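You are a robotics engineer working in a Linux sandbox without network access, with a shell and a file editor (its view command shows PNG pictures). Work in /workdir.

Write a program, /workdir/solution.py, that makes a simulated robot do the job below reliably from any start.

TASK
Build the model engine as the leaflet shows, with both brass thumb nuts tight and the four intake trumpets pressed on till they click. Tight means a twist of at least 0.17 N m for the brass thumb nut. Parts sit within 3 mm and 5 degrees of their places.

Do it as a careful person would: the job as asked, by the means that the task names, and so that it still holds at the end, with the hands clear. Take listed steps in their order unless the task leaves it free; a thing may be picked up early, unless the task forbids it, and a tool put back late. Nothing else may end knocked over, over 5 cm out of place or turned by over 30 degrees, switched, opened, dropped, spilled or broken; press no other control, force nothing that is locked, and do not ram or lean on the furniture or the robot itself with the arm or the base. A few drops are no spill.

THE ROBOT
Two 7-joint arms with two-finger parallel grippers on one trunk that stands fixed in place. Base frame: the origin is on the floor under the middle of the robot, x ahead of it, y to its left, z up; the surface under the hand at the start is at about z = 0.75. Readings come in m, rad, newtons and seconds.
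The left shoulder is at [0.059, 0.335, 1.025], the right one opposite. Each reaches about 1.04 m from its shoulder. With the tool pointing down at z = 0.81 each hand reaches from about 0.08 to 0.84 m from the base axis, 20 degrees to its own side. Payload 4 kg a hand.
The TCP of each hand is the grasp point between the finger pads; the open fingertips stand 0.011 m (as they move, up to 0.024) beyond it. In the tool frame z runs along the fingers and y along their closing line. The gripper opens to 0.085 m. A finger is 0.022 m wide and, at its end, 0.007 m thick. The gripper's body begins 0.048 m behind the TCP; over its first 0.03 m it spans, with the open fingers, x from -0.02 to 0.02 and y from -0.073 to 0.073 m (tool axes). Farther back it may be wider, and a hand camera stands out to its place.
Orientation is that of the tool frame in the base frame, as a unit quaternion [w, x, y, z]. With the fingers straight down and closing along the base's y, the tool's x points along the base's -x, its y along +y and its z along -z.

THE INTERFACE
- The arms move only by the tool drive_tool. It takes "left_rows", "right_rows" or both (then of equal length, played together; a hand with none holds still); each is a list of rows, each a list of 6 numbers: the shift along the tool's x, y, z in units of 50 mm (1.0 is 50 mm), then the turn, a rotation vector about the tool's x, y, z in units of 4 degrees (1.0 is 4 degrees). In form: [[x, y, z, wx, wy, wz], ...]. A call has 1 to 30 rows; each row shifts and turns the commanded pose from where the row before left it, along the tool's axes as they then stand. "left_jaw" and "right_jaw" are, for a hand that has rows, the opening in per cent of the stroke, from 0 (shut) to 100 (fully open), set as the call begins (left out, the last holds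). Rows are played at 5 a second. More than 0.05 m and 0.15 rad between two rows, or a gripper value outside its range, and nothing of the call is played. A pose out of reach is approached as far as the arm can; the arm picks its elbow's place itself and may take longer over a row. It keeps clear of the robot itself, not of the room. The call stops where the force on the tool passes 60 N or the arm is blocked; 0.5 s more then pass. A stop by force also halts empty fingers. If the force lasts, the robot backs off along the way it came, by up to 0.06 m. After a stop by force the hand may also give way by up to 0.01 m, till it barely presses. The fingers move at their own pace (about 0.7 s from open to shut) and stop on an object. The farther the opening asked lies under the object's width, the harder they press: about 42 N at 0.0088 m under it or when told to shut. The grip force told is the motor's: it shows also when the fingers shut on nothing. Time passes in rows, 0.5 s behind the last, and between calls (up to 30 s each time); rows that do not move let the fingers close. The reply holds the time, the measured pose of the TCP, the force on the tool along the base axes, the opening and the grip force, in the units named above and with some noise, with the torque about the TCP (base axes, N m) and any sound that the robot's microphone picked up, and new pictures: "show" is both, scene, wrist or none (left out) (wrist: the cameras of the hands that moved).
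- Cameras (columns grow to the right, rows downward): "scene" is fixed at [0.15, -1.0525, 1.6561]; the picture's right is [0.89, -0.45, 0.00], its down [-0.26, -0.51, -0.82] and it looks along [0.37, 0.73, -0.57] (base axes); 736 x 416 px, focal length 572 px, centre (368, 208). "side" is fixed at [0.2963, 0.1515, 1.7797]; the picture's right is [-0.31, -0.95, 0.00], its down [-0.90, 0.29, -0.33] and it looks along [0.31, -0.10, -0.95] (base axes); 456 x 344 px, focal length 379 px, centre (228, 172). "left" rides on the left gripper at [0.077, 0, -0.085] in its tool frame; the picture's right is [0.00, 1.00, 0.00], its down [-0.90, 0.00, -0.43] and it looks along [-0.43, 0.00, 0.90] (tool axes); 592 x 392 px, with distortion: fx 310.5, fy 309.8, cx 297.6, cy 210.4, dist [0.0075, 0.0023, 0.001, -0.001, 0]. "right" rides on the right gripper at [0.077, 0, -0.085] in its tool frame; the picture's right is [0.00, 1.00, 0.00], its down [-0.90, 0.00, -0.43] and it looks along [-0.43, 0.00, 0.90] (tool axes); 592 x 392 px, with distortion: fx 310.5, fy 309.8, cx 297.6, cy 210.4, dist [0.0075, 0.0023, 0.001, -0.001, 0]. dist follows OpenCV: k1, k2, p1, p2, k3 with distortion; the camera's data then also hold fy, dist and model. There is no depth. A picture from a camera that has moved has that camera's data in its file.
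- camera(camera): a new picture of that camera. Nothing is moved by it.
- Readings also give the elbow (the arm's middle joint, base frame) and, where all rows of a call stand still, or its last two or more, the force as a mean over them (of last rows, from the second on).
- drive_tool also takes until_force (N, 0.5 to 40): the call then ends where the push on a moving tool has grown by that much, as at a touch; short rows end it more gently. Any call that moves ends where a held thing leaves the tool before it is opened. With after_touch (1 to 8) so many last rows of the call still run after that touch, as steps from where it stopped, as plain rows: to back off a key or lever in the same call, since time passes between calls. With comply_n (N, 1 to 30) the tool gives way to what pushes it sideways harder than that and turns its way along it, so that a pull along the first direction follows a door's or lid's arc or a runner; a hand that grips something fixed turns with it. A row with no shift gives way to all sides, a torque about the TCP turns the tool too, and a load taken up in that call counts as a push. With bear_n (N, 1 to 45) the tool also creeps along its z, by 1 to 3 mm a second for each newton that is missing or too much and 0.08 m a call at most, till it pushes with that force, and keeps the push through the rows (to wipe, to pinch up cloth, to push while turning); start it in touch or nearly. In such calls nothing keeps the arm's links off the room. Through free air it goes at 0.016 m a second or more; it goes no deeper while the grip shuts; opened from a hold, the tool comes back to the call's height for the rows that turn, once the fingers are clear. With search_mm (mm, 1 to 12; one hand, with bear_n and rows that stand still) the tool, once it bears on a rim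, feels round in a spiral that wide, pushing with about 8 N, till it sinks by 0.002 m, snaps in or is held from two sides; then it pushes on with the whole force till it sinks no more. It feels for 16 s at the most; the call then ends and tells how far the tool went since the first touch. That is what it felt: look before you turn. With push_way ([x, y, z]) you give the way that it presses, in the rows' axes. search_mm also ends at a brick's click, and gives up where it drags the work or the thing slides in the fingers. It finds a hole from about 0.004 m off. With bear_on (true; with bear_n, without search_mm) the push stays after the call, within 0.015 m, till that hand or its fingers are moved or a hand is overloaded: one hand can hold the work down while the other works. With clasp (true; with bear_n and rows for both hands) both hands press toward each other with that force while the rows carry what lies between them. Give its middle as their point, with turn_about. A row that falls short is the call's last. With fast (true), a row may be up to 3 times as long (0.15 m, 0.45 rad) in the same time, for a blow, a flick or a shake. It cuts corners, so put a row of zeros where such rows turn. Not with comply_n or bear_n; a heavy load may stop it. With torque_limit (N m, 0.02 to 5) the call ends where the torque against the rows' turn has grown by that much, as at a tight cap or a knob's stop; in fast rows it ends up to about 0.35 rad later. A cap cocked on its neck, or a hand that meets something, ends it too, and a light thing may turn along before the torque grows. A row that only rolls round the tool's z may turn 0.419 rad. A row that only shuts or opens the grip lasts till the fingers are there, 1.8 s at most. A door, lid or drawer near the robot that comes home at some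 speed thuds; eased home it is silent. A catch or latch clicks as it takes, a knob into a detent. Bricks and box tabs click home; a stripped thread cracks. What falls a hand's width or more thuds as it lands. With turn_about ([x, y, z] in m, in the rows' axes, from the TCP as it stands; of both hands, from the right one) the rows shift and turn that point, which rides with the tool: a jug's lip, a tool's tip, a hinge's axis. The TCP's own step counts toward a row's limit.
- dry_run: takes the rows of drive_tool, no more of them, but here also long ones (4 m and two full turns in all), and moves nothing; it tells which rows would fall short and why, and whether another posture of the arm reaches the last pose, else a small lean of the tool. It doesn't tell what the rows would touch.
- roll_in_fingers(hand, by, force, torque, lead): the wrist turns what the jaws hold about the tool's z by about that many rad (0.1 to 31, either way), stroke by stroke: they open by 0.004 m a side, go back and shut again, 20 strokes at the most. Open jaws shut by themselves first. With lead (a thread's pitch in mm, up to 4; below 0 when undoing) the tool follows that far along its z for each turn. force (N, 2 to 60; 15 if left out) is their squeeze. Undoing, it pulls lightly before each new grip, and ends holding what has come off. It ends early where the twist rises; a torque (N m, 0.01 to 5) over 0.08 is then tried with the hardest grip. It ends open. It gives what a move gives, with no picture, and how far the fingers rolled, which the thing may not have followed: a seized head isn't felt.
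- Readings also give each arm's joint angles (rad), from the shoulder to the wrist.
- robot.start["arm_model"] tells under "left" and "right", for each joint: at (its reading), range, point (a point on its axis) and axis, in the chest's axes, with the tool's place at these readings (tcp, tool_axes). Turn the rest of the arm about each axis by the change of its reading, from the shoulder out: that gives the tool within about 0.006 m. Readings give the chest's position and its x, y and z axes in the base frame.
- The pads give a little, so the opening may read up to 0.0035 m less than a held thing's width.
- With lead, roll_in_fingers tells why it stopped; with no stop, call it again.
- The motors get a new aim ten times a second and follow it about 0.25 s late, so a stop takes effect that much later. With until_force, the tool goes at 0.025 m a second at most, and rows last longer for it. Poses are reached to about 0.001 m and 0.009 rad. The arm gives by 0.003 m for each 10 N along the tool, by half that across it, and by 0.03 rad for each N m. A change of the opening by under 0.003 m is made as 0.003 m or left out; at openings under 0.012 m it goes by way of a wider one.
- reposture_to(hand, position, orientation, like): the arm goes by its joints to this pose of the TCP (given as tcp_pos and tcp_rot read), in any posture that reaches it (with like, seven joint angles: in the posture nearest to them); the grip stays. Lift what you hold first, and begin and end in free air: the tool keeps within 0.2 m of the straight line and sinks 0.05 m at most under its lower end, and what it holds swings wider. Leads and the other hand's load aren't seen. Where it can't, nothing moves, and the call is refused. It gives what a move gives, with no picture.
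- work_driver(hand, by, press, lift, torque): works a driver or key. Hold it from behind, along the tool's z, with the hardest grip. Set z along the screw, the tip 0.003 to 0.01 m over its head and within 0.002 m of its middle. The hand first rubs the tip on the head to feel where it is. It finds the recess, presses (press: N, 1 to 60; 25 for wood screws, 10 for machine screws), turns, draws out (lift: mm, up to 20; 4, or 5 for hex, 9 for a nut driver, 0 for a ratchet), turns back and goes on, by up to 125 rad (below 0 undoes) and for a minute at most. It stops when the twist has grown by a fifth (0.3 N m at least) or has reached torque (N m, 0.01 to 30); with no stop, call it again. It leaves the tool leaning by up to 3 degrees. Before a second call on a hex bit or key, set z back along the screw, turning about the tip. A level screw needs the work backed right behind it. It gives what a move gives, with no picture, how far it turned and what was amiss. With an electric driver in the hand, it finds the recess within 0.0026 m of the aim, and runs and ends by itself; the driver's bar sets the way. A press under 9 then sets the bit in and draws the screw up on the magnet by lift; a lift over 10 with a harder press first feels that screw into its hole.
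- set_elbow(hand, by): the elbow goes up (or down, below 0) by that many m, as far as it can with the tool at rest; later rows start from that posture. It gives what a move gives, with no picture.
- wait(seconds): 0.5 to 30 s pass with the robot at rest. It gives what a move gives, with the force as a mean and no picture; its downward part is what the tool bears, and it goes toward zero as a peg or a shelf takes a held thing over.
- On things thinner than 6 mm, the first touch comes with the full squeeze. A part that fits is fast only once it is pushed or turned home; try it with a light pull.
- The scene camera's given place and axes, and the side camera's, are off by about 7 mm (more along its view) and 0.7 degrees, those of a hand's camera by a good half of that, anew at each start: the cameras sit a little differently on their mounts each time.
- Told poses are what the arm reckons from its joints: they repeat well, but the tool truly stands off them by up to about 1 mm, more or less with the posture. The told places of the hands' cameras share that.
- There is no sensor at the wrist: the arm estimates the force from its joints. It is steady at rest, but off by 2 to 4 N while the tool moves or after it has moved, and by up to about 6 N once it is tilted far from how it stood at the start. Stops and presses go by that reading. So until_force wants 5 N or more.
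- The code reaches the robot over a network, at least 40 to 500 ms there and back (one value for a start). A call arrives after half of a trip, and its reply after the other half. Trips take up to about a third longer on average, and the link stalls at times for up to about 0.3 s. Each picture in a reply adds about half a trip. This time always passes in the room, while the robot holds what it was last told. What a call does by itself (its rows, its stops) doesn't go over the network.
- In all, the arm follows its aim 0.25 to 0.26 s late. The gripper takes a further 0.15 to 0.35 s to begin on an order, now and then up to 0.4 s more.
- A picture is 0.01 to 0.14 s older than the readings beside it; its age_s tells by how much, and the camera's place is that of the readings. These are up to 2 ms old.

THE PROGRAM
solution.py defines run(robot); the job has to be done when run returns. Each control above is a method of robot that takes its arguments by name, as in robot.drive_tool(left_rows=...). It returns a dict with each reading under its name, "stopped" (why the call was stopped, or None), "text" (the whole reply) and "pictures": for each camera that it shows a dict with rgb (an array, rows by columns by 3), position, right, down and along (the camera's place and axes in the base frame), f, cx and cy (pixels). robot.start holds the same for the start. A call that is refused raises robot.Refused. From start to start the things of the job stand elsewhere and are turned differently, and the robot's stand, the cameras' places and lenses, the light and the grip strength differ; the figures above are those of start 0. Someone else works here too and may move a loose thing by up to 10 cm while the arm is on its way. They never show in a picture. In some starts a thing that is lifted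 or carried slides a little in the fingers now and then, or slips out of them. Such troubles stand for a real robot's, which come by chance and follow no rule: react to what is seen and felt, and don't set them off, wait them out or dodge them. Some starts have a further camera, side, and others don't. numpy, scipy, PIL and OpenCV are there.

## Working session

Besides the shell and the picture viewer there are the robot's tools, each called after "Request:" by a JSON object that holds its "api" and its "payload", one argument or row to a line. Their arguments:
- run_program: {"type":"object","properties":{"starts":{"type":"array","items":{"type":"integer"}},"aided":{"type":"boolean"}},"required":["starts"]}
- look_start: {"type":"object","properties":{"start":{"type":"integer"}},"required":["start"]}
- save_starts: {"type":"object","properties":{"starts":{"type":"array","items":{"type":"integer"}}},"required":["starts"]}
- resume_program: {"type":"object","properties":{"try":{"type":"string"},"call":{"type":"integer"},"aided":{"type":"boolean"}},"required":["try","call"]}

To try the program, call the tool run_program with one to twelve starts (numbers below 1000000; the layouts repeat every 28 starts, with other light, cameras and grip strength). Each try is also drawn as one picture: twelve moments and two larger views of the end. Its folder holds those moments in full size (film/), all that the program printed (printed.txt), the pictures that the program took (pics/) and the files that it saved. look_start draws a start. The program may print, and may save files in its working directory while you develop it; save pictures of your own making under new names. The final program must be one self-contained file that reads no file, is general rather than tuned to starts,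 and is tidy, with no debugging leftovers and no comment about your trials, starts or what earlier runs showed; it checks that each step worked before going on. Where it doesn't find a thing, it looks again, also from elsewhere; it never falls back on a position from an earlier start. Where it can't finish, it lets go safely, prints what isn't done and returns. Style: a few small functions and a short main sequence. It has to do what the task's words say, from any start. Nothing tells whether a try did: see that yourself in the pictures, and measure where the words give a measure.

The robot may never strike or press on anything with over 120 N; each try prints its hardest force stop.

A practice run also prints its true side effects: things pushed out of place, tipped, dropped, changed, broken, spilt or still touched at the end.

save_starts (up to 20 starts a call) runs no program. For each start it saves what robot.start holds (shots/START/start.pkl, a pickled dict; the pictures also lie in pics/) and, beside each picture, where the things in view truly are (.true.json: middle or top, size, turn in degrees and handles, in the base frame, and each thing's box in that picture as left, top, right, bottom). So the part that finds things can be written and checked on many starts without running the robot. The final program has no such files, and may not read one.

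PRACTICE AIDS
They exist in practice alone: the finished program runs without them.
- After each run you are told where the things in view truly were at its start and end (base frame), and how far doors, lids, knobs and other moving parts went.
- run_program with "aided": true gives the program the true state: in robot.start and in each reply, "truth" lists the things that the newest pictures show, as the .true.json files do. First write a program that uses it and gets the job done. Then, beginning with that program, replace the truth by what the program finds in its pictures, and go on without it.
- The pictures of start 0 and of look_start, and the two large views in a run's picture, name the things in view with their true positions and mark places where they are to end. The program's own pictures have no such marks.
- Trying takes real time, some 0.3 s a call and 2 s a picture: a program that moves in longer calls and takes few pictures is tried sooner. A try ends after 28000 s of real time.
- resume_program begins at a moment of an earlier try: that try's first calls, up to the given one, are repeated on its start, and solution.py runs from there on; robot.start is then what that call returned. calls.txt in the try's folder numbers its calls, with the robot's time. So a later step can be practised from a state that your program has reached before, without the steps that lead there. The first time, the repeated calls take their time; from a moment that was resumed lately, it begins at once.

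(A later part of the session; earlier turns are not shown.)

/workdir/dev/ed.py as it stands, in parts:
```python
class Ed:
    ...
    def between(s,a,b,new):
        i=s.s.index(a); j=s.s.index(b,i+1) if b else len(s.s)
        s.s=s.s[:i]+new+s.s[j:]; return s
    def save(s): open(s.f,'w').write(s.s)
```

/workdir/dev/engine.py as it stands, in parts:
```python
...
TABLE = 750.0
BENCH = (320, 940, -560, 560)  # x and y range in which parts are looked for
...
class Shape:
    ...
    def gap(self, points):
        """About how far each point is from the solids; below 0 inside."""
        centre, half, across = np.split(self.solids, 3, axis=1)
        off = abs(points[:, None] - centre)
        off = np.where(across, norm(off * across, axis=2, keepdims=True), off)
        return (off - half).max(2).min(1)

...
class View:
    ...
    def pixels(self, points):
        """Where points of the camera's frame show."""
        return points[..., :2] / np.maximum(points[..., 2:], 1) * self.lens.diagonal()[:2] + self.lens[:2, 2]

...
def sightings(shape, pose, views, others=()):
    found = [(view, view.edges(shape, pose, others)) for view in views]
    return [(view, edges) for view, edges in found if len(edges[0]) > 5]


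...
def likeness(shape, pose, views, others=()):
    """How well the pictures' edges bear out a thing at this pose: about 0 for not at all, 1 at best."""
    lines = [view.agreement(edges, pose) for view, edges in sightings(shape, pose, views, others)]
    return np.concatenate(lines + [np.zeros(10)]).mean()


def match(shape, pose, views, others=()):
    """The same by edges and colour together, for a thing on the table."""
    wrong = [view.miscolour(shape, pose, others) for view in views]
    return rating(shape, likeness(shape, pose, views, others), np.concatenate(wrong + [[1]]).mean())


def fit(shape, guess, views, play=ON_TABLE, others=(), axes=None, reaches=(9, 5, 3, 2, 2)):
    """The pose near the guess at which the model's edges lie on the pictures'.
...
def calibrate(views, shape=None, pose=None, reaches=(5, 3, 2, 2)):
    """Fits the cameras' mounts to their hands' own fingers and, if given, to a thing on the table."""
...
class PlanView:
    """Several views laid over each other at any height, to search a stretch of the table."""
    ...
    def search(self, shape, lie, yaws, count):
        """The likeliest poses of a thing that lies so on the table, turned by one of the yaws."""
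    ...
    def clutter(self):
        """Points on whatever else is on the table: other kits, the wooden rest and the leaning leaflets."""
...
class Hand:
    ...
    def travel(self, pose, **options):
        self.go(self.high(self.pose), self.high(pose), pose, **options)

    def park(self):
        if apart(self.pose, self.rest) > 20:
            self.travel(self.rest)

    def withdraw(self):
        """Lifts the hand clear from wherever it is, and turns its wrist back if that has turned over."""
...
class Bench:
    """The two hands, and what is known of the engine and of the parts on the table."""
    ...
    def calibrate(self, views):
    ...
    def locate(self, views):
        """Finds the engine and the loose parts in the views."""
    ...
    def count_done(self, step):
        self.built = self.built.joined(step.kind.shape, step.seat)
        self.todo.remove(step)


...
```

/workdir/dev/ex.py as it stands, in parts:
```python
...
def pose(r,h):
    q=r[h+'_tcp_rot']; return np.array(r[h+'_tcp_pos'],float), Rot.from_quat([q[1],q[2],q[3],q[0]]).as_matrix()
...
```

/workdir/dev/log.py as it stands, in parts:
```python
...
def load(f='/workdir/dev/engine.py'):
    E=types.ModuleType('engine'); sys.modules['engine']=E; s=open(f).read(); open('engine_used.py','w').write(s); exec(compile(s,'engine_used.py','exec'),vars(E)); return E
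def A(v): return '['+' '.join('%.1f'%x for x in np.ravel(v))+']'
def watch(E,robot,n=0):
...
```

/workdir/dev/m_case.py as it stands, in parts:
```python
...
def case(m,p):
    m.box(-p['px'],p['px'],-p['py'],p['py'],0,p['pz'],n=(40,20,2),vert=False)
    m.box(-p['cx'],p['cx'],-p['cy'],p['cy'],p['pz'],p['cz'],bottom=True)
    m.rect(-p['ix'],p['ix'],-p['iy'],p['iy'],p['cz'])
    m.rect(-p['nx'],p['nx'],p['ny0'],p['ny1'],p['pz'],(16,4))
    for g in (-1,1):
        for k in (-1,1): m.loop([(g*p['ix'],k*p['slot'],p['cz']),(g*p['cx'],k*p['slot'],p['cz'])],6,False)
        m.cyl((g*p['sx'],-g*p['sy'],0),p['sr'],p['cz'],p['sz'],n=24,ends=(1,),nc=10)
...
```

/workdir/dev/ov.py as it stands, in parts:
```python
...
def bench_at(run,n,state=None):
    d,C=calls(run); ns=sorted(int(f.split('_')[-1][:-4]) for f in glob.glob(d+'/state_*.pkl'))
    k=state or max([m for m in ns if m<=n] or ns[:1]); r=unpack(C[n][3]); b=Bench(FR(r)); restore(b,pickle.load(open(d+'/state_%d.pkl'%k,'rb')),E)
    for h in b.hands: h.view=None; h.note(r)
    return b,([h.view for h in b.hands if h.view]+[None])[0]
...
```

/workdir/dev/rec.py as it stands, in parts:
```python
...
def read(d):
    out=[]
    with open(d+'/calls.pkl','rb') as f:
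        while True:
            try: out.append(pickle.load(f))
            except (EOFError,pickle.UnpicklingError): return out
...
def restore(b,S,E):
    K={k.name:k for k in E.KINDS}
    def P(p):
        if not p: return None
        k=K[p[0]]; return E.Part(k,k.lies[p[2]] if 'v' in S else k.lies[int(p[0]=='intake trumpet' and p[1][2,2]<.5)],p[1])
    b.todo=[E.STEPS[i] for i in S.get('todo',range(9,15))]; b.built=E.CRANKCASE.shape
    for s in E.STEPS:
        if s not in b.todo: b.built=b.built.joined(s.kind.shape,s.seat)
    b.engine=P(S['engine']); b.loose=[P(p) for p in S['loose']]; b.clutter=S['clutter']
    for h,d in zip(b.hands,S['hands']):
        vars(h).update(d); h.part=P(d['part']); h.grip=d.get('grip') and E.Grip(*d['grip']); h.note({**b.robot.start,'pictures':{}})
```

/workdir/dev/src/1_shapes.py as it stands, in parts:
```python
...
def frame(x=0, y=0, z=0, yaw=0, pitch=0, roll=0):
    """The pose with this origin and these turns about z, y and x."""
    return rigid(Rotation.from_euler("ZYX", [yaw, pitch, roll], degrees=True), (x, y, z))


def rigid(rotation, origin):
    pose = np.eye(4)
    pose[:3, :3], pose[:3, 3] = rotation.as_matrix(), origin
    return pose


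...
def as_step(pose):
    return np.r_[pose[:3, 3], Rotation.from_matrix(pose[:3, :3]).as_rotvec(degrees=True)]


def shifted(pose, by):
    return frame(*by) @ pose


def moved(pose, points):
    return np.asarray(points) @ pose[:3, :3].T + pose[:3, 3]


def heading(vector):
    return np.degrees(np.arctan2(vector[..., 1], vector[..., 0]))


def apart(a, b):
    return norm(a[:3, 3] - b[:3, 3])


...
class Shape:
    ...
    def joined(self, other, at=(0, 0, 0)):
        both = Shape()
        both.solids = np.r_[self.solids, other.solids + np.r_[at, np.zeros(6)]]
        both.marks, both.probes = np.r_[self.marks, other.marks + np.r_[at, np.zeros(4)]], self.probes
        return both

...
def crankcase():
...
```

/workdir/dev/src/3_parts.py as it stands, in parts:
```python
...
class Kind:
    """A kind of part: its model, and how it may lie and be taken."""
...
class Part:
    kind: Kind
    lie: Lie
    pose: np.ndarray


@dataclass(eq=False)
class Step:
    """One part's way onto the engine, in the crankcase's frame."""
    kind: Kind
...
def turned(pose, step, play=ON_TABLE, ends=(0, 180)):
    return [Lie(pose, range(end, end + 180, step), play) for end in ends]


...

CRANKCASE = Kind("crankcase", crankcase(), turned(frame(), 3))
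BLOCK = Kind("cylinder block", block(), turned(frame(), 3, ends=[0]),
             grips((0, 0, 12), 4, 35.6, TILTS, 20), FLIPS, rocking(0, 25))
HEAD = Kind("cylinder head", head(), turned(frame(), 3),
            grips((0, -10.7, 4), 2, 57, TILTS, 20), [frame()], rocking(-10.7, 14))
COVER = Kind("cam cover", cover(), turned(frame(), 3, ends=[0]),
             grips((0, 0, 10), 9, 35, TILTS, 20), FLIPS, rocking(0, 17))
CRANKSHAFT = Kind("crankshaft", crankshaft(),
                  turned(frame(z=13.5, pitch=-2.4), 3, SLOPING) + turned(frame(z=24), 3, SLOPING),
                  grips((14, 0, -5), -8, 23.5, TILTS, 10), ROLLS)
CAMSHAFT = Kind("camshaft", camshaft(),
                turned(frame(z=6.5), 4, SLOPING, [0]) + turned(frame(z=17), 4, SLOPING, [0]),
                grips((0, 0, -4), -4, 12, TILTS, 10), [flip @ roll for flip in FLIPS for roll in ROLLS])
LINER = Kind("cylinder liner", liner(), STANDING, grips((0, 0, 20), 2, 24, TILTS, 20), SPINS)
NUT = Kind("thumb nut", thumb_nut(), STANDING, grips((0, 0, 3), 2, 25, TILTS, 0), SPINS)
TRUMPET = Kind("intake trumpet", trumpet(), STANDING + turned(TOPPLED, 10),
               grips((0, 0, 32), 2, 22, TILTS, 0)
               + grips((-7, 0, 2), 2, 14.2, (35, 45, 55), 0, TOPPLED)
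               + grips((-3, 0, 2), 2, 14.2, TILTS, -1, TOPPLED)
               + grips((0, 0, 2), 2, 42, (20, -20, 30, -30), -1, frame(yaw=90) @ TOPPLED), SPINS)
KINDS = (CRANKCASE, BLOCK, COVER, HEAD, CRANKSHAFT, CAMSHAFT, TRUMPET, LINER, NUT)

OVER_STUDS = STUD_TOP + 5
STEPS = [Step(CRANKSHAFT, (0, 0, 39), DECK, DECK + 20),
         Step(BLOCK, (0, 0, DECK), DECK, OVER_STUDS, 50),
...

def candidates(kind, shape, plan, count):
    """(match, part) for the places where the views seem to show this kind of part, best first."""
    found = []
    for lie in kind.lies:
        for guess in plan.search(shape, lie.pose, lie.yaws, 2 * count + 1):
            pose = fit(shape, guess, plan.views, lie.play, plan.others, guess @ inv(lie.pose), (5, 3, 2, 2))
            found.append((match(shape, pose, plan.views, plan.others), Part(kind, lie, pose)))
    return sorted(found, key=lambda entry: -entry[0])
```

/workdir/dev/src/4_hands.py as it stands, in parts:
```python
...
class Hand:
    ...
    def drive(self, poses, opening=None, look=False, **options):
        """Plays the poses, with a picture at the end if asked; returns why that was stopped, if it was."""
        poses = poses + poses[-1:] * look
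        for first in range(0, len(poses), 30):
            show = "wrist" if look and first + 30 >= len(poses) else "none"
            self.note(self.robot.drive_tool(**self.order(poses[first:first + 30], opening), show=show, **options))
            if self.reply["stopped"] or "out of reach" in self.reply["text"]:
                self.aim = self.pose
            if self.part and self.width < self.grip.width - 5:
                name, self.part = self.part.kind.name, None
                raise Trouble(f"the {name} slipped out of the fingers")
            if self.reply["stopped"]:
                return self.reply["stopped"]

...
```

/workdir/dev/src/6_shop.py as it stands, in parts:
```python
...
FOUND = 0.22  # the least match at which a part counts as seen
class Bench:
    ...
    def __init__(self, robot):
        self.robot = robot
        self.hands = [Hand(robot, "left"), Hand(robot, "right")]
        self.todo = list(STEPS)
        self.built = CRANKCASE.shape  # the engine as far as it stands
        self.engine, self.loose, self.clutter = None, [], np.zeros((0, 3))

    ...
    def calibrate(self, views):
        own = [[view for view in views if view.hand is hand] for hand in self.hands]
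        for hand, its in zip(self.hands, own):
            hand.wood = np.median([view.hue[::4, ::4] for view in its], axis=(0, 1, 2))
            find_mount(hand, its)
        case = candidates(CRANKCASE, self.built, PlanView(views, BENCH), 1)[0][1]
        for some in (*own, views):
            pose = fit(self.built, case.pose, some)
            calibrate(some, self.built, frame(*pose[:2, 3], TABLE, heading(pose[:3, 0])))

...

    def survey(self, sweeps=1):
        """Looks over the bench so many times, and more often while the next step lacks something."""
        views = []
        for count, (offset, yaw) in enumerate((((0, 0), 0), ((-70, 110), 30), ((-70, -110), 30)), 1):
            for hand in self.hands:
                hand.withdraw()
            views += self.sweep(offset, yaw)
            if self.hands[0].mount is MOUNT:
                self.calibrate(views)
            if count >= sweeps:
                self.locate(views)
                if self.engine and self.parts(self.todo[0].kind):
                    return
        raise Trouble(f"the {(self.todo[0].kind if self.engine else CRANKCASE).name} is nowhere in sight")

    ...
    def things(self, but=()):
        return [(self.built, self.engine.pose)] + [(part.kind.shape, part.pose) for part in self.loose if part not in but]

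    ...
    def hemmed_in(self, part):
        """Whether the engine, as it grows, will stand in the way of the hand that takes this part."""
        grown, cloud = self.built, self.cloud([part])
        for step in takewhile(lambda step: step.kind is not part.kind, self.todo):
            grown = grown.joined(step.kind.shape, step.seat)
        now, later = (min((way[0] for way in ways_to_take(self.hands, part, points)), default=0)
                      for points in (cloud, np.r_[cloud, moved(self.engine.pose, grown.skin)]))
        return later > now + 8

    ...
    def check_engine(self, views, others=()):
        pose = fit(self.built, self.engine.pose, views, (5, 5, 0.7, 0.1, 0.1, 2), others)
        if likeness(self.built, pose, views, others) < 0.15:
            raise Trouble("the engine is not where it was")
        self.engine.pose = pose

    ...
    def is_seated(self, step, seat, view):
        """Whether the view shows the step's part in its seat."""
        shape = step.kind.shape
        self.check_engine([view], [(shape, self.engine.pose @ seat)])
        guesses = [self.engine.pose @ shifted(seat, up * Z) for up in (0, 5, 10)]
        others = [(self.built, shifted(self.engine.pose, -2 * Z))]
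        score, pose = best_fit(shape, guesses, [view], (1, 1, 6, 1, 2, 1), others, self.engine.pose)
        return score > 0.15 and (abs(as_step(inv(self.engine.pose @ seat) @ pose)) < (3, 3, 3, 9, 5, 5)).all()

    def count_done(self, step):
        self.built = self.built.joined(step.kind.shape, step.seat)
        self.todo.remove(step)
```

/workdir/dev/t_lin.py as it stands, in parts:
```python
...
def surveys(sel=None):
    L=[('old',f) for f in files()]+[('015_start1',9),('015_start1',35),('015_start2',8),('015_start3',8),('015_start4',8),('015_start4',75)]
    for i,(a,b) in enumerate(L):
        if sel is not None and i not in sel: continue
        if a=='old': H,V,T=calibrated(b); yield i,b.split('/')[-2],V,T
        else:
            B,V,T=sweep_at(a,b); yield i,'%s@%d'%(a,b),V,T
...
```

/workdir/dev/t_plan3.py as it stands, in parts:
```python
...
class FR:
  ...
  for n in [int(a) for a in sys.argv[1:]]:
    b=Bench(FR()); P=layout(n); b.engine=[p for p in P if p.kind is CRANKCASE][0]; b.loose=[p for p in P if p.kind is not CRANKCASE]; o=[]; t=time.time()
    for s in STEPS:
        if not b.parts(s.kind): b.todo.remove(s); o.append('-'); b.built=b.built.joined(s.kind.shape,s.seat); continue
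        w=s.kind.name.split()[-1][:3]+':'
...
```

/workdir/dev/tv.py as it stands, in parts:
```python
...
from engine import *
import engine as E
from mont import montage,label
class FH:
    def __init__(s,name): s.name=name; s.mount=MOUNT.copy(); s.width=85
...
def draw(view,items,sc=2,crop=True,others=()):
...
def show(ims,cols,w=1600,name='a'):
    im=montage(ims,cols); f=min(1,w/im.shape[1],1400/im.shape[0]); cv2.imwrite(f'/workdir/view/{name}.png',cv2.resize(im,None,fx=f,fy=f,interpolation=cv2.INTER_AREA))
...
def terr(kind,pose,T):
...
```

```bash
cd /workdir/dev; python - <<'EOF'
from ov import *
ims=[]
def crop(run,n,hand,c,half,sc):
    b,_=bench_at(run,n,8); v=[h.view for h in b.hands if h.name==hand][0]
    u=v.pixels(moved(inv(v.camera),np.array(c,float))).astype(int)
    im=v.image[max(0,u[1]-half[1]):u[1]+half[1],max(0,u[0]-half[0]):u[0]+half[0]]
    return np.ascontiguousarray(cv2.resize(np.clip(im*1.3,0,255).astype(np.uint8),None,fx=sc,fy=sc,interpolation=cv2.INTER_CUBIC)[::-1,::-1,::-1])
ims.append(crop('015_start3',11,'right',(742,-39,773),(200,80),2))
ims.append(crop('015_start3',17,'right',(595,70,920),(200,80),2))
ims.append(crop('015_start3',7,'right',(742,-39,773),(133,53),3))
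ims.append(crop('015_start3',7,'left',(742,-39,773),(133,53),3) if 0 else crop('015_start3',6,'left',(742,-39,773),(133,53),3))
ims.append(crop('015_start1',12,'left',(745,110,773),(200,80),2))
ims.append(crop('015_start4',11,'right',(747,15,773),(200,80),2))
show(ims,2)
EOF
python - <<'EOF'
import json,glob
for n in range(28):
    for f in glob.glob('/workdir/shots/%d/pics/*scene*.true.json'%n):
        J=json.load(open(f)); J=J if isinstance(J,list) else J.get('things',J.get('truth'))
        print(n,[(t['name'][:5],t['centre'],t['yaw'],t.get('tilt')) for t in J if 'shaft' in t['name'] or 'rest' in t['name']])
EOF
```

```text
0 [('crank', [0.742, -0.079, 0.775], -87.0, 0), ('camsh', [0.755, -0.395, 0.757], -49.0, 0)]
1 [('crank', [0.746, 0.11, 0.775], -82.0, 0), ('camsh', [0.481, 0.194, 0.757], 151.0, 0)]
2 [('crank', [0.724, 0.003, 0.775], -98.0, 0), ('camsh', [0.687, 0.009, 0.769], -98.0, 0)]
3 [('crank', [0.742, -0.039, 0.773], -94.0, 4), ('camsh', [0.508, 0.076, 0.757], 69.0, 0)]
4 [('crank', [0.747, 0.014, 0.775], -88.0, 0), ('camsh', [0.714, -0.109, 0.757], -179.0, 0)]
5 [('crank', [0.737, -0.08, 0.775], -90.0, 0), ('camsh', [0.483, -0.075, 0.757], 61.0, 0)]
6 [('crank', [0.725, -0.001, 0.775], -93.0, 0), ('camsh', [0.391, -0.04, 0.757], -65.0, 0)]
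7 [('crank', [0.738, 0.094, 0.775], -93.0, 0), ('camsh', [0.508, 0.01, 0.757], -83.0, 0)]
8 [('crank', [0.726, -0.002, 0.775], -86.0, 0), ('camsh', [0.684, -0.1, 0.759], -100.0, 12)]
9 [('crank', [0.737, 0.062, 0.775], -90.0, 0), ('camsh', [0.67, 0.123, 0.757], -84.0, 0)]
10 [('crank', [0.737, 0.019, 0.775], -90.0, 0), ('camsh', [0.777, -0.235, 0.757], -11.0, 0)]
11 [('crank', [0.753, 0.125, 0.775], -91.0, 0), ('camsh', [0.666, 0.155, 0.757], -89.0, 0)]
12 [('crank', [0.744, 0.009, 0.775], -86.0, 0), ('camsh', [0.684, -0.078, 0.757], -77.0, 0)]
13 [('crank', [0.738, -0.061, 0.775], -94.0, 0), ('camsh', [0.669, -0.105, 0.757], -90.0, 0)]
14 [('crank', [0.735, 0.037, 0.775], -89.0, 0), ('camsh', [0.576, 0.273, 0.757], -81.0, 0)]
15 [('crank', [0.702, -0.015, 0.775], -101.0, 0), ('camsh', [0.651, 0.204, 0.757], 74.0, 0)]
16 [('crank', [0.726, 0.043, 0.775], -91.0, 0), ('camsh', [0.671, -0.128, 0.757], -26.0, 0)]
17 [('crank', [0.787, 0.02, 0.775], -90.0, 0), ('camsh', [0.736, 0.071, 0.763], 90.0, 4)]
18 [('crank', [0.742, 0.038, 0.775], -86.0, 0), ('camsh', [0.496, 0.073, 0.757], -111.0, 0)]
19 [('crank', [0.744, 0.039, 0.775], -90.0, 0), ('camsh', [0.707, 0.04, 0.769], -90.0, 0)]
20 [('crank', [0.71, -0.082, 0.775], -90.0, 0), ('camsh', [0.642, -0.116, 0.756], 88.0, 135)]
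21 [('crank', [0.744, -0.076, 0.775], -87.0, 0), ('camsh', [0.501, -0.111, 0.757], -67.0, 0)]
22 [('crank', [0.716, -0.128, 0.777], 91.0, 4), ('camsh', [0.655, 0.093, 0.757], 142.0, 0)]
23 [('crank', [0.761, -0.029, 0.764], 79.0, 45), ('camsh', [0.693, 0.046, 0.769], -94.0, 0)]
24 [('crank', [0.76, 0.08, 0.775], -87.0, 0), ('camsh', [0.66, -0.202, 0.757], -126.0, 0)]
25 [('crank', [0.732, -0.178, 0.775], -92.0, 0), ('camsh', [0.695, -0.176, 0.769], -92.0, 0)]
26 [('crank', [0.722, -0.099, 0.775], -106.0, 0), ('camsh', [0.686, -0.088, 0.769], -106.0, 0)]
27 [('crank', [0.731, 0.029, 0.775], -86.0, 0), ('camsh', [0.667, -0.037, 0.756], 90.0, 45)]Traceback (most recent call last):
  File "<stdin>", line 12, in <module>
  File "<stdin>", line 4, in crop
  File "/workdir/dev/ov.py", line 13, in bench_at
    k=state or max([m for m in ns if m<=n] or ns[:1]); r=unpack(C[n][3]); b=Bench(FR(r)); restore(b,pickle.load(open(d+'/state_%d.pkl'%k,'rb')),E)
                                                                                                                ~~~~^^^^^^^^^^^^^^^^^^^^^^^^^^
FileNotFoundError: [Errno 2] No such file or directory: '/workdir/runs/015_start1/state_8.pkl'
```

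View /workdir/view/a.png

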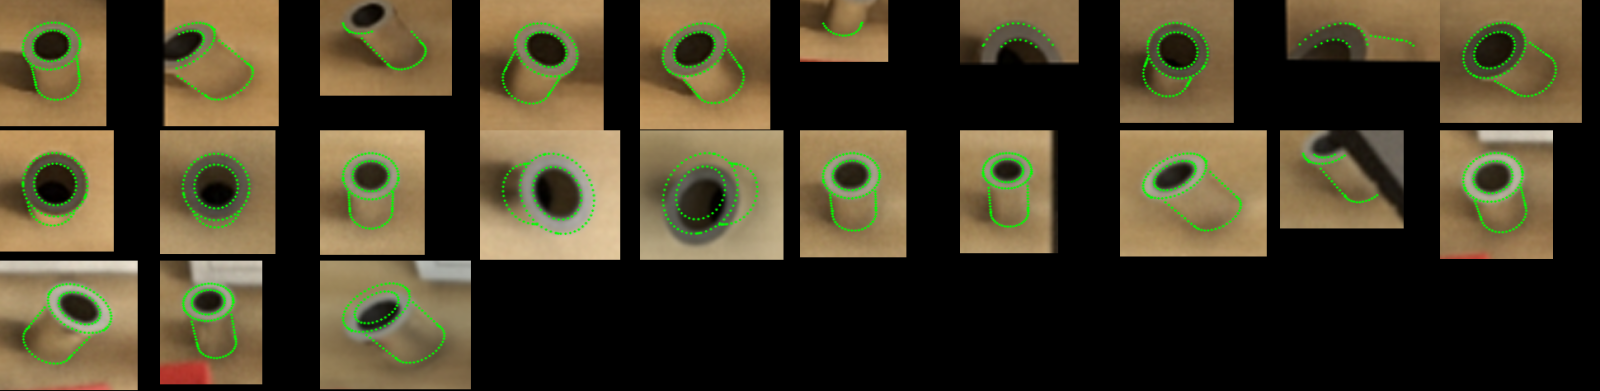

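```bash
cd /workdir/dev; python - <<'EOF'
from ov import *
ims=[]
def crop(run,n,hand,c,half,sc):
    b,_=bench_at(run,n); v=[h.view for h in b.hands if h.name==hand][0]
    u=v.pixels(moved(inv(v.camera),np.array(c,float))).astype(int)
    im=v.image[max(0,u[1]-half[1]):u[1]+half[1],max(0,u[0]-half[0]):u[0]+half[0]]
    return np.ascontiguousarray(cv2.resize(np.clip(im*1.3,0,255).astype(np.uint8),None,fx=sc,fy=sc,interpolation=cv2.INTER_CUBIC)[::-1,::-1,::-1])
ims.append(crop('015_start3',11,'right',(742,-39,773),(200,80),2))
ims.append(crop('015_start3',17,'right',(595,70,920),(240,100),1.66))
ims.append(crop('015_start3',7,'right',(742,-39,773),(133,53),3))
ims.append(crop('015_start3',6,'left',(742,-39,773),(133,53),3))
ims.append(crop('015_start1',12,'left',(745,110,773),(200,80),2))
ims.append(crop('015_start4',11,'right',(747,15,773),(200,80),2))
show(ims,2)
EOF
```

```text
(no output)
```

View /workdir/view/a.png

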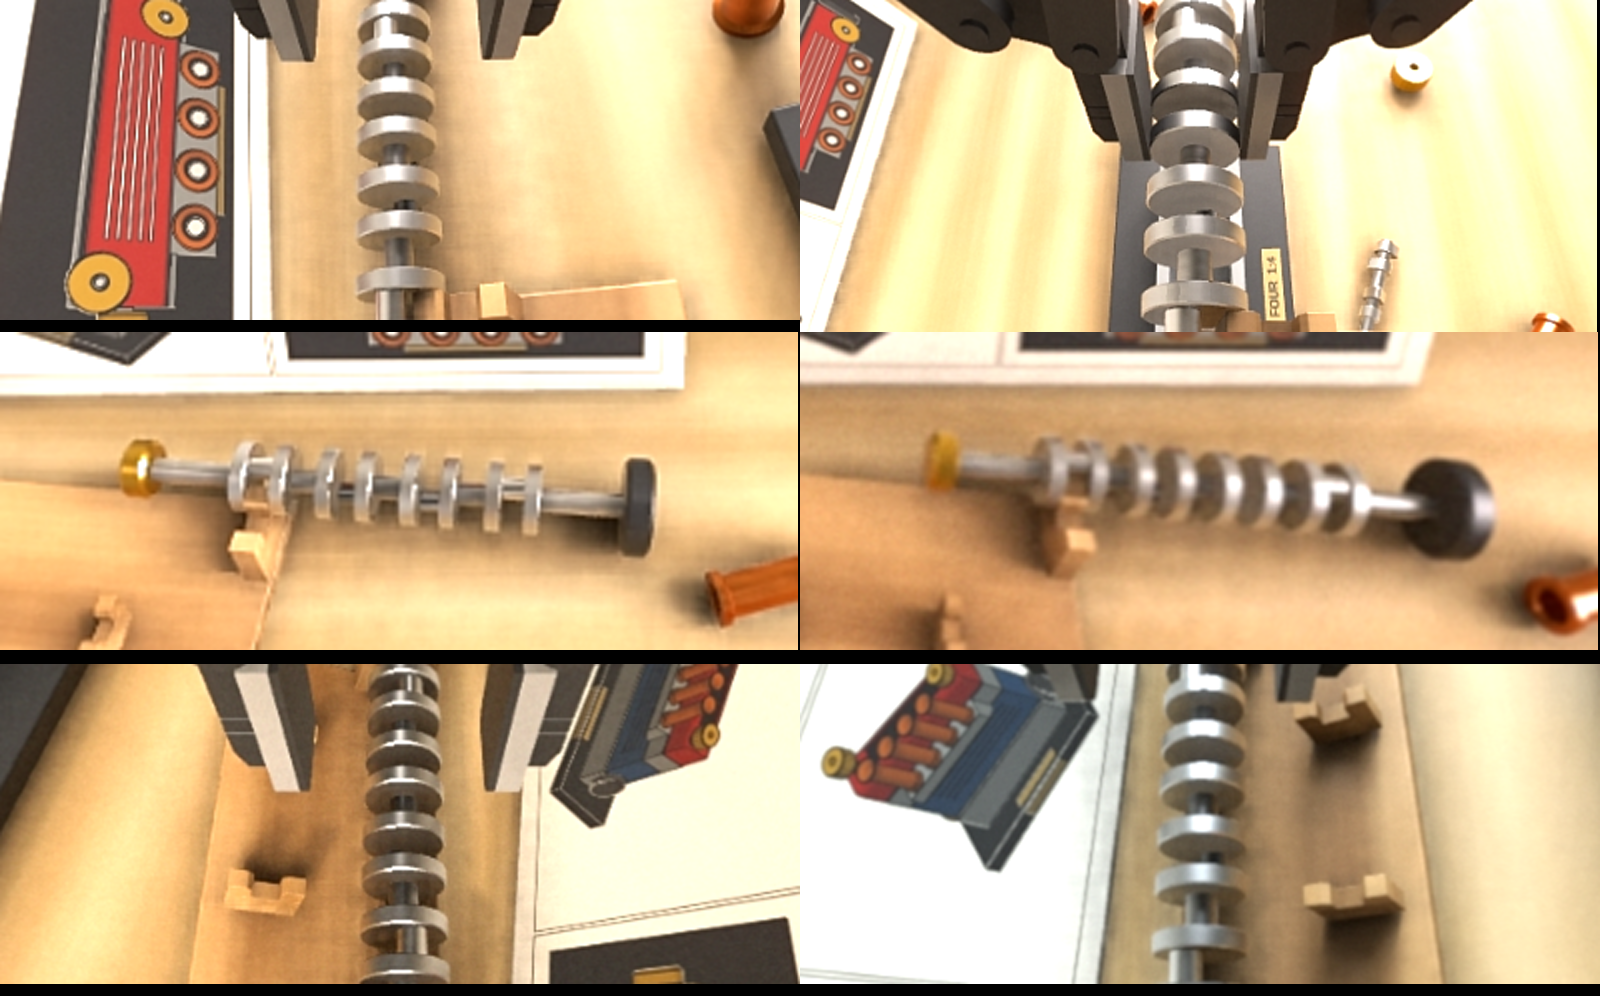

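```bash
cd /workdir/dev; cat > t_loc.py <<'EOF'
from t_lin import *
from t_plan3 import FR as FR0
for i,name,V,T in surveys([int(a) for a in sys.argv[1:]] or None):
    b=Bench(FR0()); t=time.time()
    for v in V: v.hand=b.hands[v.hand.name=='right']; vars(v).pop('tint',None)
    b.calibrate(V); t1=time.time()-t
    if i in (14,18):
        for s in STEPS[:1 if i==14 else 3]: b.count_done(s)
    S={}; cand=E.candidates
    def c2(kind,*a):
        r=cand(kind,*a); S[kind]=r; return r
    E.candidates=c2; b.locate(V); E.candidates=cand; o=[]
    for K in KINDS:
        P=[p for p in [b.engine]+b.loose if p and p.kind is K]; want=sum(s.kind is K for s in b.todo) or int(K is CRANKCASE)
        if not want: continue
        ok=[p for p in P if norm(terr(K,p.pose,T)[0])<5]
        sc=[s for s,p in S[K] if p in ok]; bad=[s for s,p in S[K] if norm(terr(K,p.pose,T)[0])>40]
        o.append('%s %d/%d%s'%(K.name.split()[-1][:3]+K.name[-1],100*min(sc+[9]),100*max(bad+[0]),'' if len(ok)==want else ' MISS(%d of %d,%d false)'%(len(ok),want,len(P)-len(ok))))
    print(i,name,' '.join(o),'eng',terr(CRANKCASE,b.engine.pose,T)[0][:2].round(1),'%.0f+%.0fs'%(t1,time.time()-t-t1),flush=True)
EOF
export OMP_NUM_THREADS=1; (python t_loc.py 0 2 4 6 8 10 12 14 16 18 > /tmp/p1.txt &  sleep 2; python t_loc.py 1 3 5 7 9 11 13 15 17 > /tmp/p2.txt; wait); sort -n /tmp/p1.txt /tmp/p2.txt
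```

```text
0 006_start0 crae 80/0 blok 79/0 covr 71/0 head 53/20 crat 81/27 camt 75/48 trut 57/11 linr 47/14 nutt 68/22 eng [-0.6  0.2] 6+36s
1 007_start1 crae 79/0 blok 74/0 covr 70/0 head 43/15 crat 70/43 camt 63/53 trut 48/16 linr 37/12 nutt 63/25 eng [-0.4  0.3] 7+36s
2 007_start13 crae 74/0 blok 71/0 covr 75/0 head 46/16 crat 70/20 camt 75/46 trut 28/15 linr 43/17 nutt 73/27 eng [-0.4 -1.2] 6+36s
3 007_start15 crae 80/0 blok 74/0 covr 68/0 head 45/21 crat 76/37 camt 80/53 trut 36/31 MISS(3 of 4,1 false) linr 48/20 nutt 65/19 eng [ 0.2 -0.3] 6+35s
4 007_start17 crae 78/0 blok 77/0 covr 56/0 head 41/24 crat 76/38 camt 70/50 trut 42/13 linr 41/19 nutt 56/20 eng [-0.8 -0.1] 6+37s
5 007_start2 crae 83/22 blok 70/0 covr 68/25 head 41/16 crat 81/31 camt 85/57 trut 41/31 linr 44/17 nutt 73/25 eng [0.3 0. ] 6+36s
6 007_start20 crae 79/0 blok 74/0 covr 68/0 head 46/9 crat 71/28 camt 80/49 trut 47/16 linr 46/15 nutt 68/30 eng [ 1.  -0.5] 6+37s
7 007_start23 crae 81/0 blok 78/0 covr 75/0 head 49/13 crat 70/39 camt 83/53 trut 39/12 linr 41/19 nutt 75/23 eng [ 0.5 -0.2] 6+36s
8 007_start25 crae 73/0 blok 80/0 covr 74/0 head 50/18 crat 65/33 camt 77/46 trut 51/12 linr 34/6 nutt 47/21 eng [ 0.2 -0.5] 6+37s
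9 007_start26 crae 77/20 blok 70/0 covr 73/0 head 49/15 crat 71/36 camt 83/49 trut 49/18 linr 42/17 nutt 42/22 eng [ 1.6 -0.3] 6+37s
10 007_start27 crae 77/0 blok 68/0 covr 69/0 head 43/17 crat 77/37 camt 70/53 trut 34/6 linr 42/17 nutt 53/24 eng [-0.  -0.9] 6+36s
11 007_start3 crae 79/0 blok 66/0 covr 67/0 head 45/14 crat 82/41 camt 78/49 trut 46/14 linr 38/11 nutt 77/17 eng [0.5 0.5] 6+37s
12 007_start8 crae 80/0 blok 72/0 covr 76/0 head 41/20 crat 77/39 camt 72/48 trut 41/26 linr 34/8 nutt 68/22 eng [1.  0.3] 6+37s
13 015_start1@9 crae 82/0 blok 78/0 covr 73/0 head 44/16 crat 80/40 camt 61/53 trut 45/18 linr 39/17 nutt 60/23 eng [-0.2  0.2] 6+37s
14 015_start1@35 crae 66/9 blok 77/35 covr 73/0 head 45/18 camt 67/51 trut 51/19 linr 42/10 nutt 63/25 eng [ 0.  -0.3] 6+28s
15 015_start2@8 crae 83/23 blok 70/0 covr 67/0 head 41/18 crat 81/34 camt 85/54 trut 42/28 linr 42/14 nutt 60/17 eng [0.1 0. ] 6+36s
16 015_start3@8 crae 80/0 blok 66/0 covr 68/0 head 46/12 crat 77/41 camt 79/52 trut 48/19 linr 35/11 nutt 75/17 eng [0.8 0.7] 6+37s
17 015_start4@8 crae 77/0 blok 73/0 covr 69/0 head 44/19 crat 80/37 camt 71/48 trut 50/13 linr 42/12 nutt 49/20 eng [-0.9  0.3] 6+36s
18 015_start4@75 crae 66/0 covr 71/0 head 45/19 camt 72/50 trut 47/14 linr 41/13 nutt 51/21 eng [-0.5  0.6] 6+25s
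```

```bash
cd /workdir/dev; cat > /tmp/t.py <<'EOF'
import sys; sys.path.insert(0,'/workdir/dev')
from t_lin import *
from t_plan3 import FR as FR0
for i,name,V,T in surveys([3]):
    b=Bench(FR0())
    for v in V: v.hand=b.hands[v.hand.name=='right']; vars(v).pop('tint',None)
    b.calibrate(V); S={}; cand=E.candidates
    def c2(kind,*a):
        r=cand(kind,*a); S[kind]=r; return r
    E.candidates=c2; b.locate(V)
    for s,p in S[TRUMPET][:12]: print('%.2f'%s,p.pose[:3,3].round(),TRUMPET.lies.index(p.lie),terr(TRUMPET,p.pose,T)[0].round(1),p in b.loose,'%.2f'%likeness(TRUMPET.shape,p.pose,V))
    print([(t['centre'],t['yaw'],t['tilt']) for t in T if 'trump' in t['name']])
    ims=[]
    for p in [p for p in b.loose if p.kind is TRUMPET and norm(terr(TRUMPET,p.pose,T)[0])>5]:
        for v,_ in sightings(TRUMPET.shape,p.pose,V): ims.append(draw(v,[(TRUMPET.shape,p.pose)],4))
    show(ims,6,1000)
EOF
python /tmp/t.py
```

```text
0.65 [600. 123. 759.] 2 [-0.1 -0.4 -0.2] True 0.65
0.65 [600. 123. 759.] 1 [-0.1 -0.4 -0.2] False 0.65
0.49 [ 434. -304.  759.] 2 [ 0.5 -0.2 -0.1] True 0.50
0.36 [ 485. -155.  759.] 1 [-0.3  2.1  0.2] True 0.36
0.35 [ 466. -332.  759.] 1 [ 1.5 -0.4  0.1] False 0.38
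0.31 [409. -71. 750.] 0 [-97.3  82.8  11. ] True 0.31
0.30 [ 528. -145.  759.] 2 [1.2 4.1 0.2] False 0.30
0.29 [ 394. -217.  759.] 1 [-0.9  3.   0.1] False 0.31
0.24 [ 434. -202.  759.] 2 [-0.1  4.3  0.1] False 0.33
0.17 [411. -82. 759.] 1 [-96.   92.8   0.1] False 0.22
0.10 [674.   8. 759.] 2 [  87.9 -138.6    0.1] False 0.20
0.09 [ 767. -239.  759.] 1 [242.8 -74.6   0.1] False 0.13
[([0.579, 0.127, 0.76], -100.0, 88), ([0.506, -0.154, 0.76], 99.0, 88), ([0.415, -0.214, 0.76], 100.0, 88), ([0.449, -0.318, 0.76], 48.0, 88)]
```

View /workdir/view/a.png

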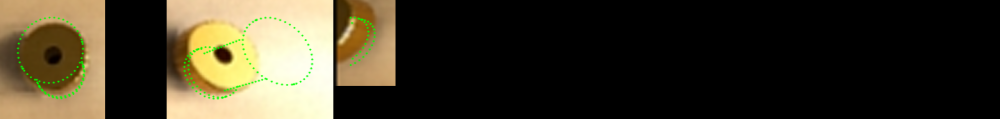

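```bash
cd /workdir/dev; python - <<'EOF'
from ed import Ed
e=Ed('3_parts.py')
e.rep("KINDS = (CRANKCASE, BLOCK, COVER, HEAD, CRANKSHAFT, CAMSHAFT, TRUMPET, LINER, NUT)","SEARCH_ORDER = ((CRANKCASE, BLOCK, COVER), (HEAD,), (CRANKSHAFT,), (CAMSHAFT, TRUMPET, LINER, NUT))")
e.rep('''def candidates(kind, shape, plan, count):
    """(match, part) for the places where the views seem to show this kind of part, best first."""
    found = []
    for lie in kind.lies:
        for guess in plan.search(shape, lie.pose, lie.yaws, 2 * count + 1):
            pose = fit(shape, guess, plan.views, lie.play, plan.others, guess @ inv(lie.pose), (5, 3, 2, 2))
            found.append((match(shape, pose, plan.views, plan.others), Part(kind, lie, pose)))
''','''def candidates(wanted, plan):
    """(match, part) for the places where the views seem to show the wanted parts, best first."""
    found = []
    for kind, lie in [(kind, lie) for kind in wanted for lie in kind.lies]:
        for guess in plan.search(kind.shape, lie.pose, lie.yaws, 2 * wanted[kind] + 1):
            pose = fit(kind.shape, guess, plan.views, lie.play, plan.others, guess @ inv(lie.pose), (5, 3, 2, 2))
            found.append((match(kind.shape, pose, plan.views, plan.others), Part(kind, lie, pose)))
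''')
e.rep('''CRANKCASE = Kind("crankcase", crankcase(), turned(frame(), 3))
''','')
e.rep("SEARCH_ORDER = ((CRANKCASE, BLOCK, COVER), (HEAD,)","SEARCH_ORDER = ((BLOCK, COVER), (HEAD,)")
e.save()
e=Ed('6_shop.py')
e.rep('''        self.built = CRANKCASE.shape  # the engine as far as it stands
''','''        self.built = Kind("engine", crankcase(), turned(frame(), 3))  # as far as it stands
''')
e.between("        case = candidates(CRANKCASE","    def survey(",'''        case = candidates({self.built: 1}, PlanView(views, BENCH))[0][1]
        for some in (*own, views):
            pose = fit(self.built.shape, case.pose, some)
            calibrate(some, self.built.shape, frame(*pose[:2, 3], TABLE, heading(pose[:3, 0])))

    def locate(self, views):
        """Finds the engine and the loose parts in the views, the large ones first."""
        wanted = Counter([self.built] + [step.kind for step in self.todo])
        wanted -= Counter(hand.part.kind for hand in self.hands if hand.part)
        found, shapes = [], []
        for kinds in ((self.built, BLOCK, COVER), (HEAD,), (CRANKSHAFT,), (CAMSHAFT, TRUMPET, LINER, NUT)):
            plan = PlanView(views, BENCH, list(shapes))
            for score, part in candidates({kind: wanted[kind] for kind in kinds if wanted[kind]}, plan):
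                points = moved(part.pose, part.kind.shape.skin)
                is_free = all(np.mean(shape.gap(moved(inv(pose), points)) < 1) < 0.1 for shape, pose in shapes)
                if wanted[part.kind] and score > FOUND and is_free:
                    found.append(part)
                    shapes.append((part.kind.shape, part.pose))
                    wanted[part.kind] -= 1
        self.engine = next((part for part in found if part.kind is self.built), None)
        self.loose = [part for part in found if part is not self.engine]
        self.clutter = PlanView(views, BENCH, shapes).clutter()

''')
e.rep("else CRANKCASE).name","else self.built).name")
e.rep("return [(self.built, self.engine.pose)] + [(part.kind.shape, part.pose) for part in self.loose if part not in but]","return [(part.kind.shape, part.pose) for part in [self.engine, *self.loose] if part not in but]")
e.rep("grown, cloud = self.built, self","grown, cloud = self.built.shape, self")
e.rep("fit(self.built, self.engine.pose","fit(self.built.shape, self.engine.pose").rep("likeness(self.built, pose","likeness(self.built.shape, pose").rep("[(self.built, shifted(","[(self.built.shape, shifted(")
e.rep("self.built = self.built.joined(","self.built.shape = self.built.shape.joined(")
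e.save()
e=Ed('3_parts.py'); e.between("SEARCH_ORDER =","\nOVER_STUDS",""); e.save()
e=Ed('/workdir/dev/rec.py')
e.rep("K={k.name:k for k in E.KINDS}","K={s.kind.name:s.kind for s in E.STEPS}; K['crankcase']=K['engine']=b.built")
e.rep("b.built=E.CRANKCASE.shape","b.built.shape=E.crankcase()").rep("b.built=b.built.joined(","b.built.shape=b.built.shape.joined(").save()
e=Ed('/workdir/dev/tv.py')
e.rep("import engine as E\n","import engine as E\nCRANKCASE=Kind('crankcase',crankcase(),turned(frame(),3)); KINDS=(CRANKCASE,BLOCK,COVER,HEAD,CRANKSHAFT,CAMSHAFT,TRUMPET,LINER,NUT)\n").save()
e=Ed('/workdir/dev/t_plan3.py')
e.rep("b.built=b.built.joined(","b.built.shape=b.built.shape.joined(",0).rep("if p.kind is CRANKCASE][0];","if p.kind is CRANKCASE][0]; b.built=b.engine.kind=replace(CRANKCASE); P.remove(b.engine);").save()
e=Ed('/workdir/dev/t_loc.py')
e.rep('''    def c2(kind,*a):
        r=cand(kind,*a); S[kind]=r; return r
''','''    def c2(w,*a):
        r=cand(w,*a)
        for k in w: S[k]=[x for x in r if x[1].kind is k]
        return r
''').rep("for K in KINDS:","for K in KINDS[1:]:").save()
EOF
python build.py; export OMP_NUM_THREADS=1; (python t_loc.py 3 5 12 18 > /tmp/p1.txt &  sleep 2; python t_loc.py 2 9 14 > /tmp/p2.txt; python t_plan3.py 9 >>/tmp/p2.txt; wait); sort -n /tmp/p1.txt /tmp/p2.txt
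cat > /workdir/solution.py <<'EOF'
import sys; sys.path.insert(0,'/workdir/dev')
from log import *
def run(robot):
    E=load(); G=watch(E,robot); b=E.Bench(G.R); h=b.hands[1]; b.hands[0].park(); h.park()
    C={c[0]:c[3] for c in read('/workdir/runs/015_start2')}
    P=lambda n,dz:E.rigid(E.Rotation.from_quat(np.roll(C[n]['right_tcp_rot'],-1)),1000*np.array(C[n]['right_tcp_pos'])+(0,0,dz))
    J=lambda w:print(w,'t %.1f'%h.reply['t'],A(h.pose[:3,3]),A(np.degrees(h.joints)),[l for l in h.reply['text'].split('\n') if 'reach' in l or 'stop' in l])
    for rep in range(2):
        h.travel(P(260,20)); J('pick'); h.travel(P(265,20)); J('place')
        try:
            if rep==0: h.park()
        except E.Trouble as e: print(e)
        J('parked')
        try: h.withdraw()
        except robot.Refused as e: print('REFUSED',e)
        J('withdrawn'); print(h.reply['text'][-300:])
        try: h.park()
        except E.Trouble as e: print(e)
        J('parked')
EOF
```

```text
2 007_start13 blok 71/0 covr 75/0 head 46/16 crat 70/20 camt 75/46 trut 28/15 linr 43/17 nutt 73/27 eng [-0.4 -1.2] 5+35s
3 007_start15 blok 74/0 covr 68/0 head 45/21 crat 76/37 camt 80/53 trut 36/31 MISS(3 of 4,1 false) linr 48/20 nutt 65/19 eng [ 0.2 -0.3] 5+34s
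5 007_start2 blok 70/0 covr 68/25 head 41/16 crat 81/31 camt 85/57 trut 41/31 linr 44/17 nutt 73/25 eng [0.3 0. ] 6+33s
9 007_start26 blok 70/0 covr 73/0 head 49/15 crat 71/36 camt 83/49 trut 49/18 linr 42/17 nutt 42/22 eng [ 1.6 -0.3] 5+34s
9 cra:l25(10,10)>l8 blo:l2 lin:l6 lin:l6 lin:l6 lin:l6 hea:r6 cam:l5 cov:l5 nut:r23(0,0)>l5 nut:r8 tru:r29(35,52)>l3 tru:l29(35,52)>l3 tru:l31(35,52)>l3 tru:r44(20,20)>r25(45,43)>r4 10s
12 007_start8 blok 72/0 covr 76/0 head 41/20 crat 77/39 camt 72/48 trut 41/26 linr 34/8 nutt 68/22 eng [1.  0.3] 5+37s
14 015_start1@35 blok 77/35 covr 73/0 head 45/18 camt 67/51 trut 51/19 linr 42/10 nutt 63/25 eng [ 0.  -0.3] 6+29s
18 015_start4@75 covr 71/0 head 45/19 camt 72/50 trut 47/14 linr 41/13 nutt 51/21 eng [-0.5  0.6] 6+27s
```

Request:
{"api": "run_program", "payload": {
  "starts": [2]
}}

```text
start 2: the program crashed; ended at 23 s after 6 calls; force stops 0; side effects: none; picture: runs/016_start2/film.png
truly, at the start (base frame, m): engine crankcase middle [0.474, 0.011, 0.82], turned -124.0 degrees; crankshaft middle [0.724, 0.003, 0.775], turned -98.0 degrees; cylinder block middle [0.633, 0.32, 0.77], turned 178.0 degrees; cylinder liner middle [0.528, 0.24, 0.764], turned 142.0 degrees; cylinder liner middle [0.47, 0.205, 0.764], turned -16.0 degrees; cylinder liner middle [0.818, 0.281, 0.764], turned 30.0 degrees; cylinder liner middle [0.57, 0.151, 0.764], turned 82.0 degrees; cylinder head middle [0.582, -0.205, 0.767], turned -86.0 degrees; camshaft middle [0.687, 0.009, 0.769], turned -98.0 degrees; cam cover middle [0.67, 0.237, 0.762], turned 168.0 degrees; brass thumb nut middle [0.505, -0.152, 0.757], turned -102.0 degrees; brass thumb nut middle [0.37, -0.15, 0.757], turned -129.0 degrees; intake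 trumpet middle [0.68, -0.252, 0.76], turned 162.0 degrees; intake trumpet middle [0.694, -0.127, 0.76], turned -51.0 degrees; intake trumpet middle [0.719, -0.315, 0.76], turned 81.0 degrees; intake trumpet middle [0.621, 0.073, 0.76], turned -20.0 degrees
truly, at the end (base frame, m): engine crankcase middle [0.474, 0.011, 0.82], turned -124.0 degrees; crankshaft middle [0.724, 0.003, 0.775], turned -98.0 degrees; cylinder block middle [0.633, 0.32, 0.77], turned 178.0 degrees; cylinder liner middle [0.528, 0.24, 0.764], turned 142.0 degrees; cylinder liner middle [0.47, 0.205, 0.764], turned -16.0 degrees; cylinder liner middle [0.818, 0.281, 0.764], turned 30.0 degrees; cylinder liner middle [0.57, 0.151, 0.764], turned 82.0 degrees; cylinder head middle [0.582, -0.205, 0.767], turned -86.0 degrees; camshaft middle [0.687, 0.009, 0.769], turned -98.0 degrees; cam cover middle [0.67, 0.237, 0.762], turned 168.0 degrees; brass thumb nut middle [0.505, -0.152, 0.757], turned -102.0 degrees; brass thumb nut middle [0.37, -0.15, 0.757], turned -129.0 degrees; intake trumpet middle [0.68, -0.252, 0.76], turned 162.0 degrees; intake trumpet middle [0.694, -0.127, 0.76], turned -51.0 degrees; intake trumpet middle [0.719, -0.315, 0.76], turned 81.0 degrees; intake trumpet middle [0.621, 0.073, 0.76], turned -20.0 degrees
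pick t 10.5 [668.4 -146.1 848.4] [-38.9 79.8 -74.6 113.7 -34.7 -33.9 106.5] []
place t 16.2 [358.8 87.4 858.4] [4.3 45.9 -56.5 112.7 -132.4 -20.3 4.5] []
Traceback (most recent call last):
  File "solution.py", line 11, in run
    if rep==0: h.park()
               ~~~~~~^^
  File "engine_used.py", line 833, in park
    self.travel(self.rest)
    ~~~~~~~~~~~^^^^^^^^^^^
  File "engine_used.py", line 829, in travel
    self.go(self.high(self.pose), self.high(pose), pose, **options)
    ~~~~~~~^^^^^^^^^^^^^^^^^^^^^^^^^^^^^^^^^^^^^^^^^^^^^^^^^^^^^^^^
  File "engine_used.py", line 825, in go
    if self.drive(self.route(*stops), **options) or apart(stops[-1], self.pose) > 8:
       ~~~~~~~~~~^^^^^^^^^^^^^^^^^^^^^^^^^^^^^^^
  File "engine_used.py", line 814, in drive
    self.note(self.robot.drive_tool(**self.order(poses[first:first + 30], opening), show=show, **options))
              ~~~~~~~~~~~~~~~~~~~~~^^^^^^^^^^^^^^^^^^^^^^^^^^^^^^^^^^^^^^^^^^^^^^^^^^^^^^^^^^^^^^^^^^^^^^
  File "/workdir/dev/rec.py", line 12, in call
    r=getattr(s.r,k)(**kw); s.n+=1; pickle.dump((s.n,k,kw,pack(r)),s.f); s.f.flush()
Refused: row 1 steps farther than a row can; nothing moved
```

```bash
cd /workdir/dev; python - <<'EOF'
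from ed import Ed
e=Ed('3_parts.py')
e.rep('''    lie: Lie
    pose: np.ndarray
''','''    lie: Lie
    pose: np.ndarray

    def reaches_into(self, other):
        middles = moved(inv(other.pose) @ self.pose, self.kind.shape.solids[:, :3])
        return other.kind.shape.gap(middles).min() < 0
''').save()
e=Ed('6_shop.py')
e.rep('''                points = moved(part.pose, part.kind.shape.skin)
                is_free = all(np.mean(shape.gap(moved(inv(pose), points)) < 1) < 0.1 for shape, pose in shapes)
''','''                is_free = not any(part.reaches_into(other) or other.reaches_into(part) for other in found)
''').save()
e=Ed('4_hands.py')
e.rep('''            if self.reply["stopped"] or "out of reach" in self.reply["text"]:
                self.aim = self.pose
''','''            is_short = self.reply["stopped"] or "out of reach" in self.reply["text"]
            if is_short:
                self.aim = self.pose
''').rep('''            if self.reply["stopped"]:
                return self.reply["stopped"]''','''            if is_short:
                return self.reply["stopped"]''')
e.rep("or apart(stops[-1], self.pose) > 8:","or norm(as_step(inv(stops[-1]) @ self.pose)) > 8:").save()
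EOF
python build.py; python t_loc.py 3 6 10
```

```text
3 007_start15 blok 74/0 covr 68/0 head 45/21 crat 76/37 camt 80/53 trut 29/31 linr 48/20 nutt 65/19 eng [ 0.2 -0.3] 6+34s
6 007_start20 blok 74/0 covr 68/0 head 46/9 crat 71/28 camt 80/49 trut 47/16 linr 46/15 nutt 68/30 eng [ 1.  -0.5] 6+34s
10 007_start27 blok 68/0 covr 69/0 head 43/17 crat 77/37 camt 70/53 trut 34/6 linr 42/17 nutt 53/24 eng [-0.  -0.9] 6+35s
```

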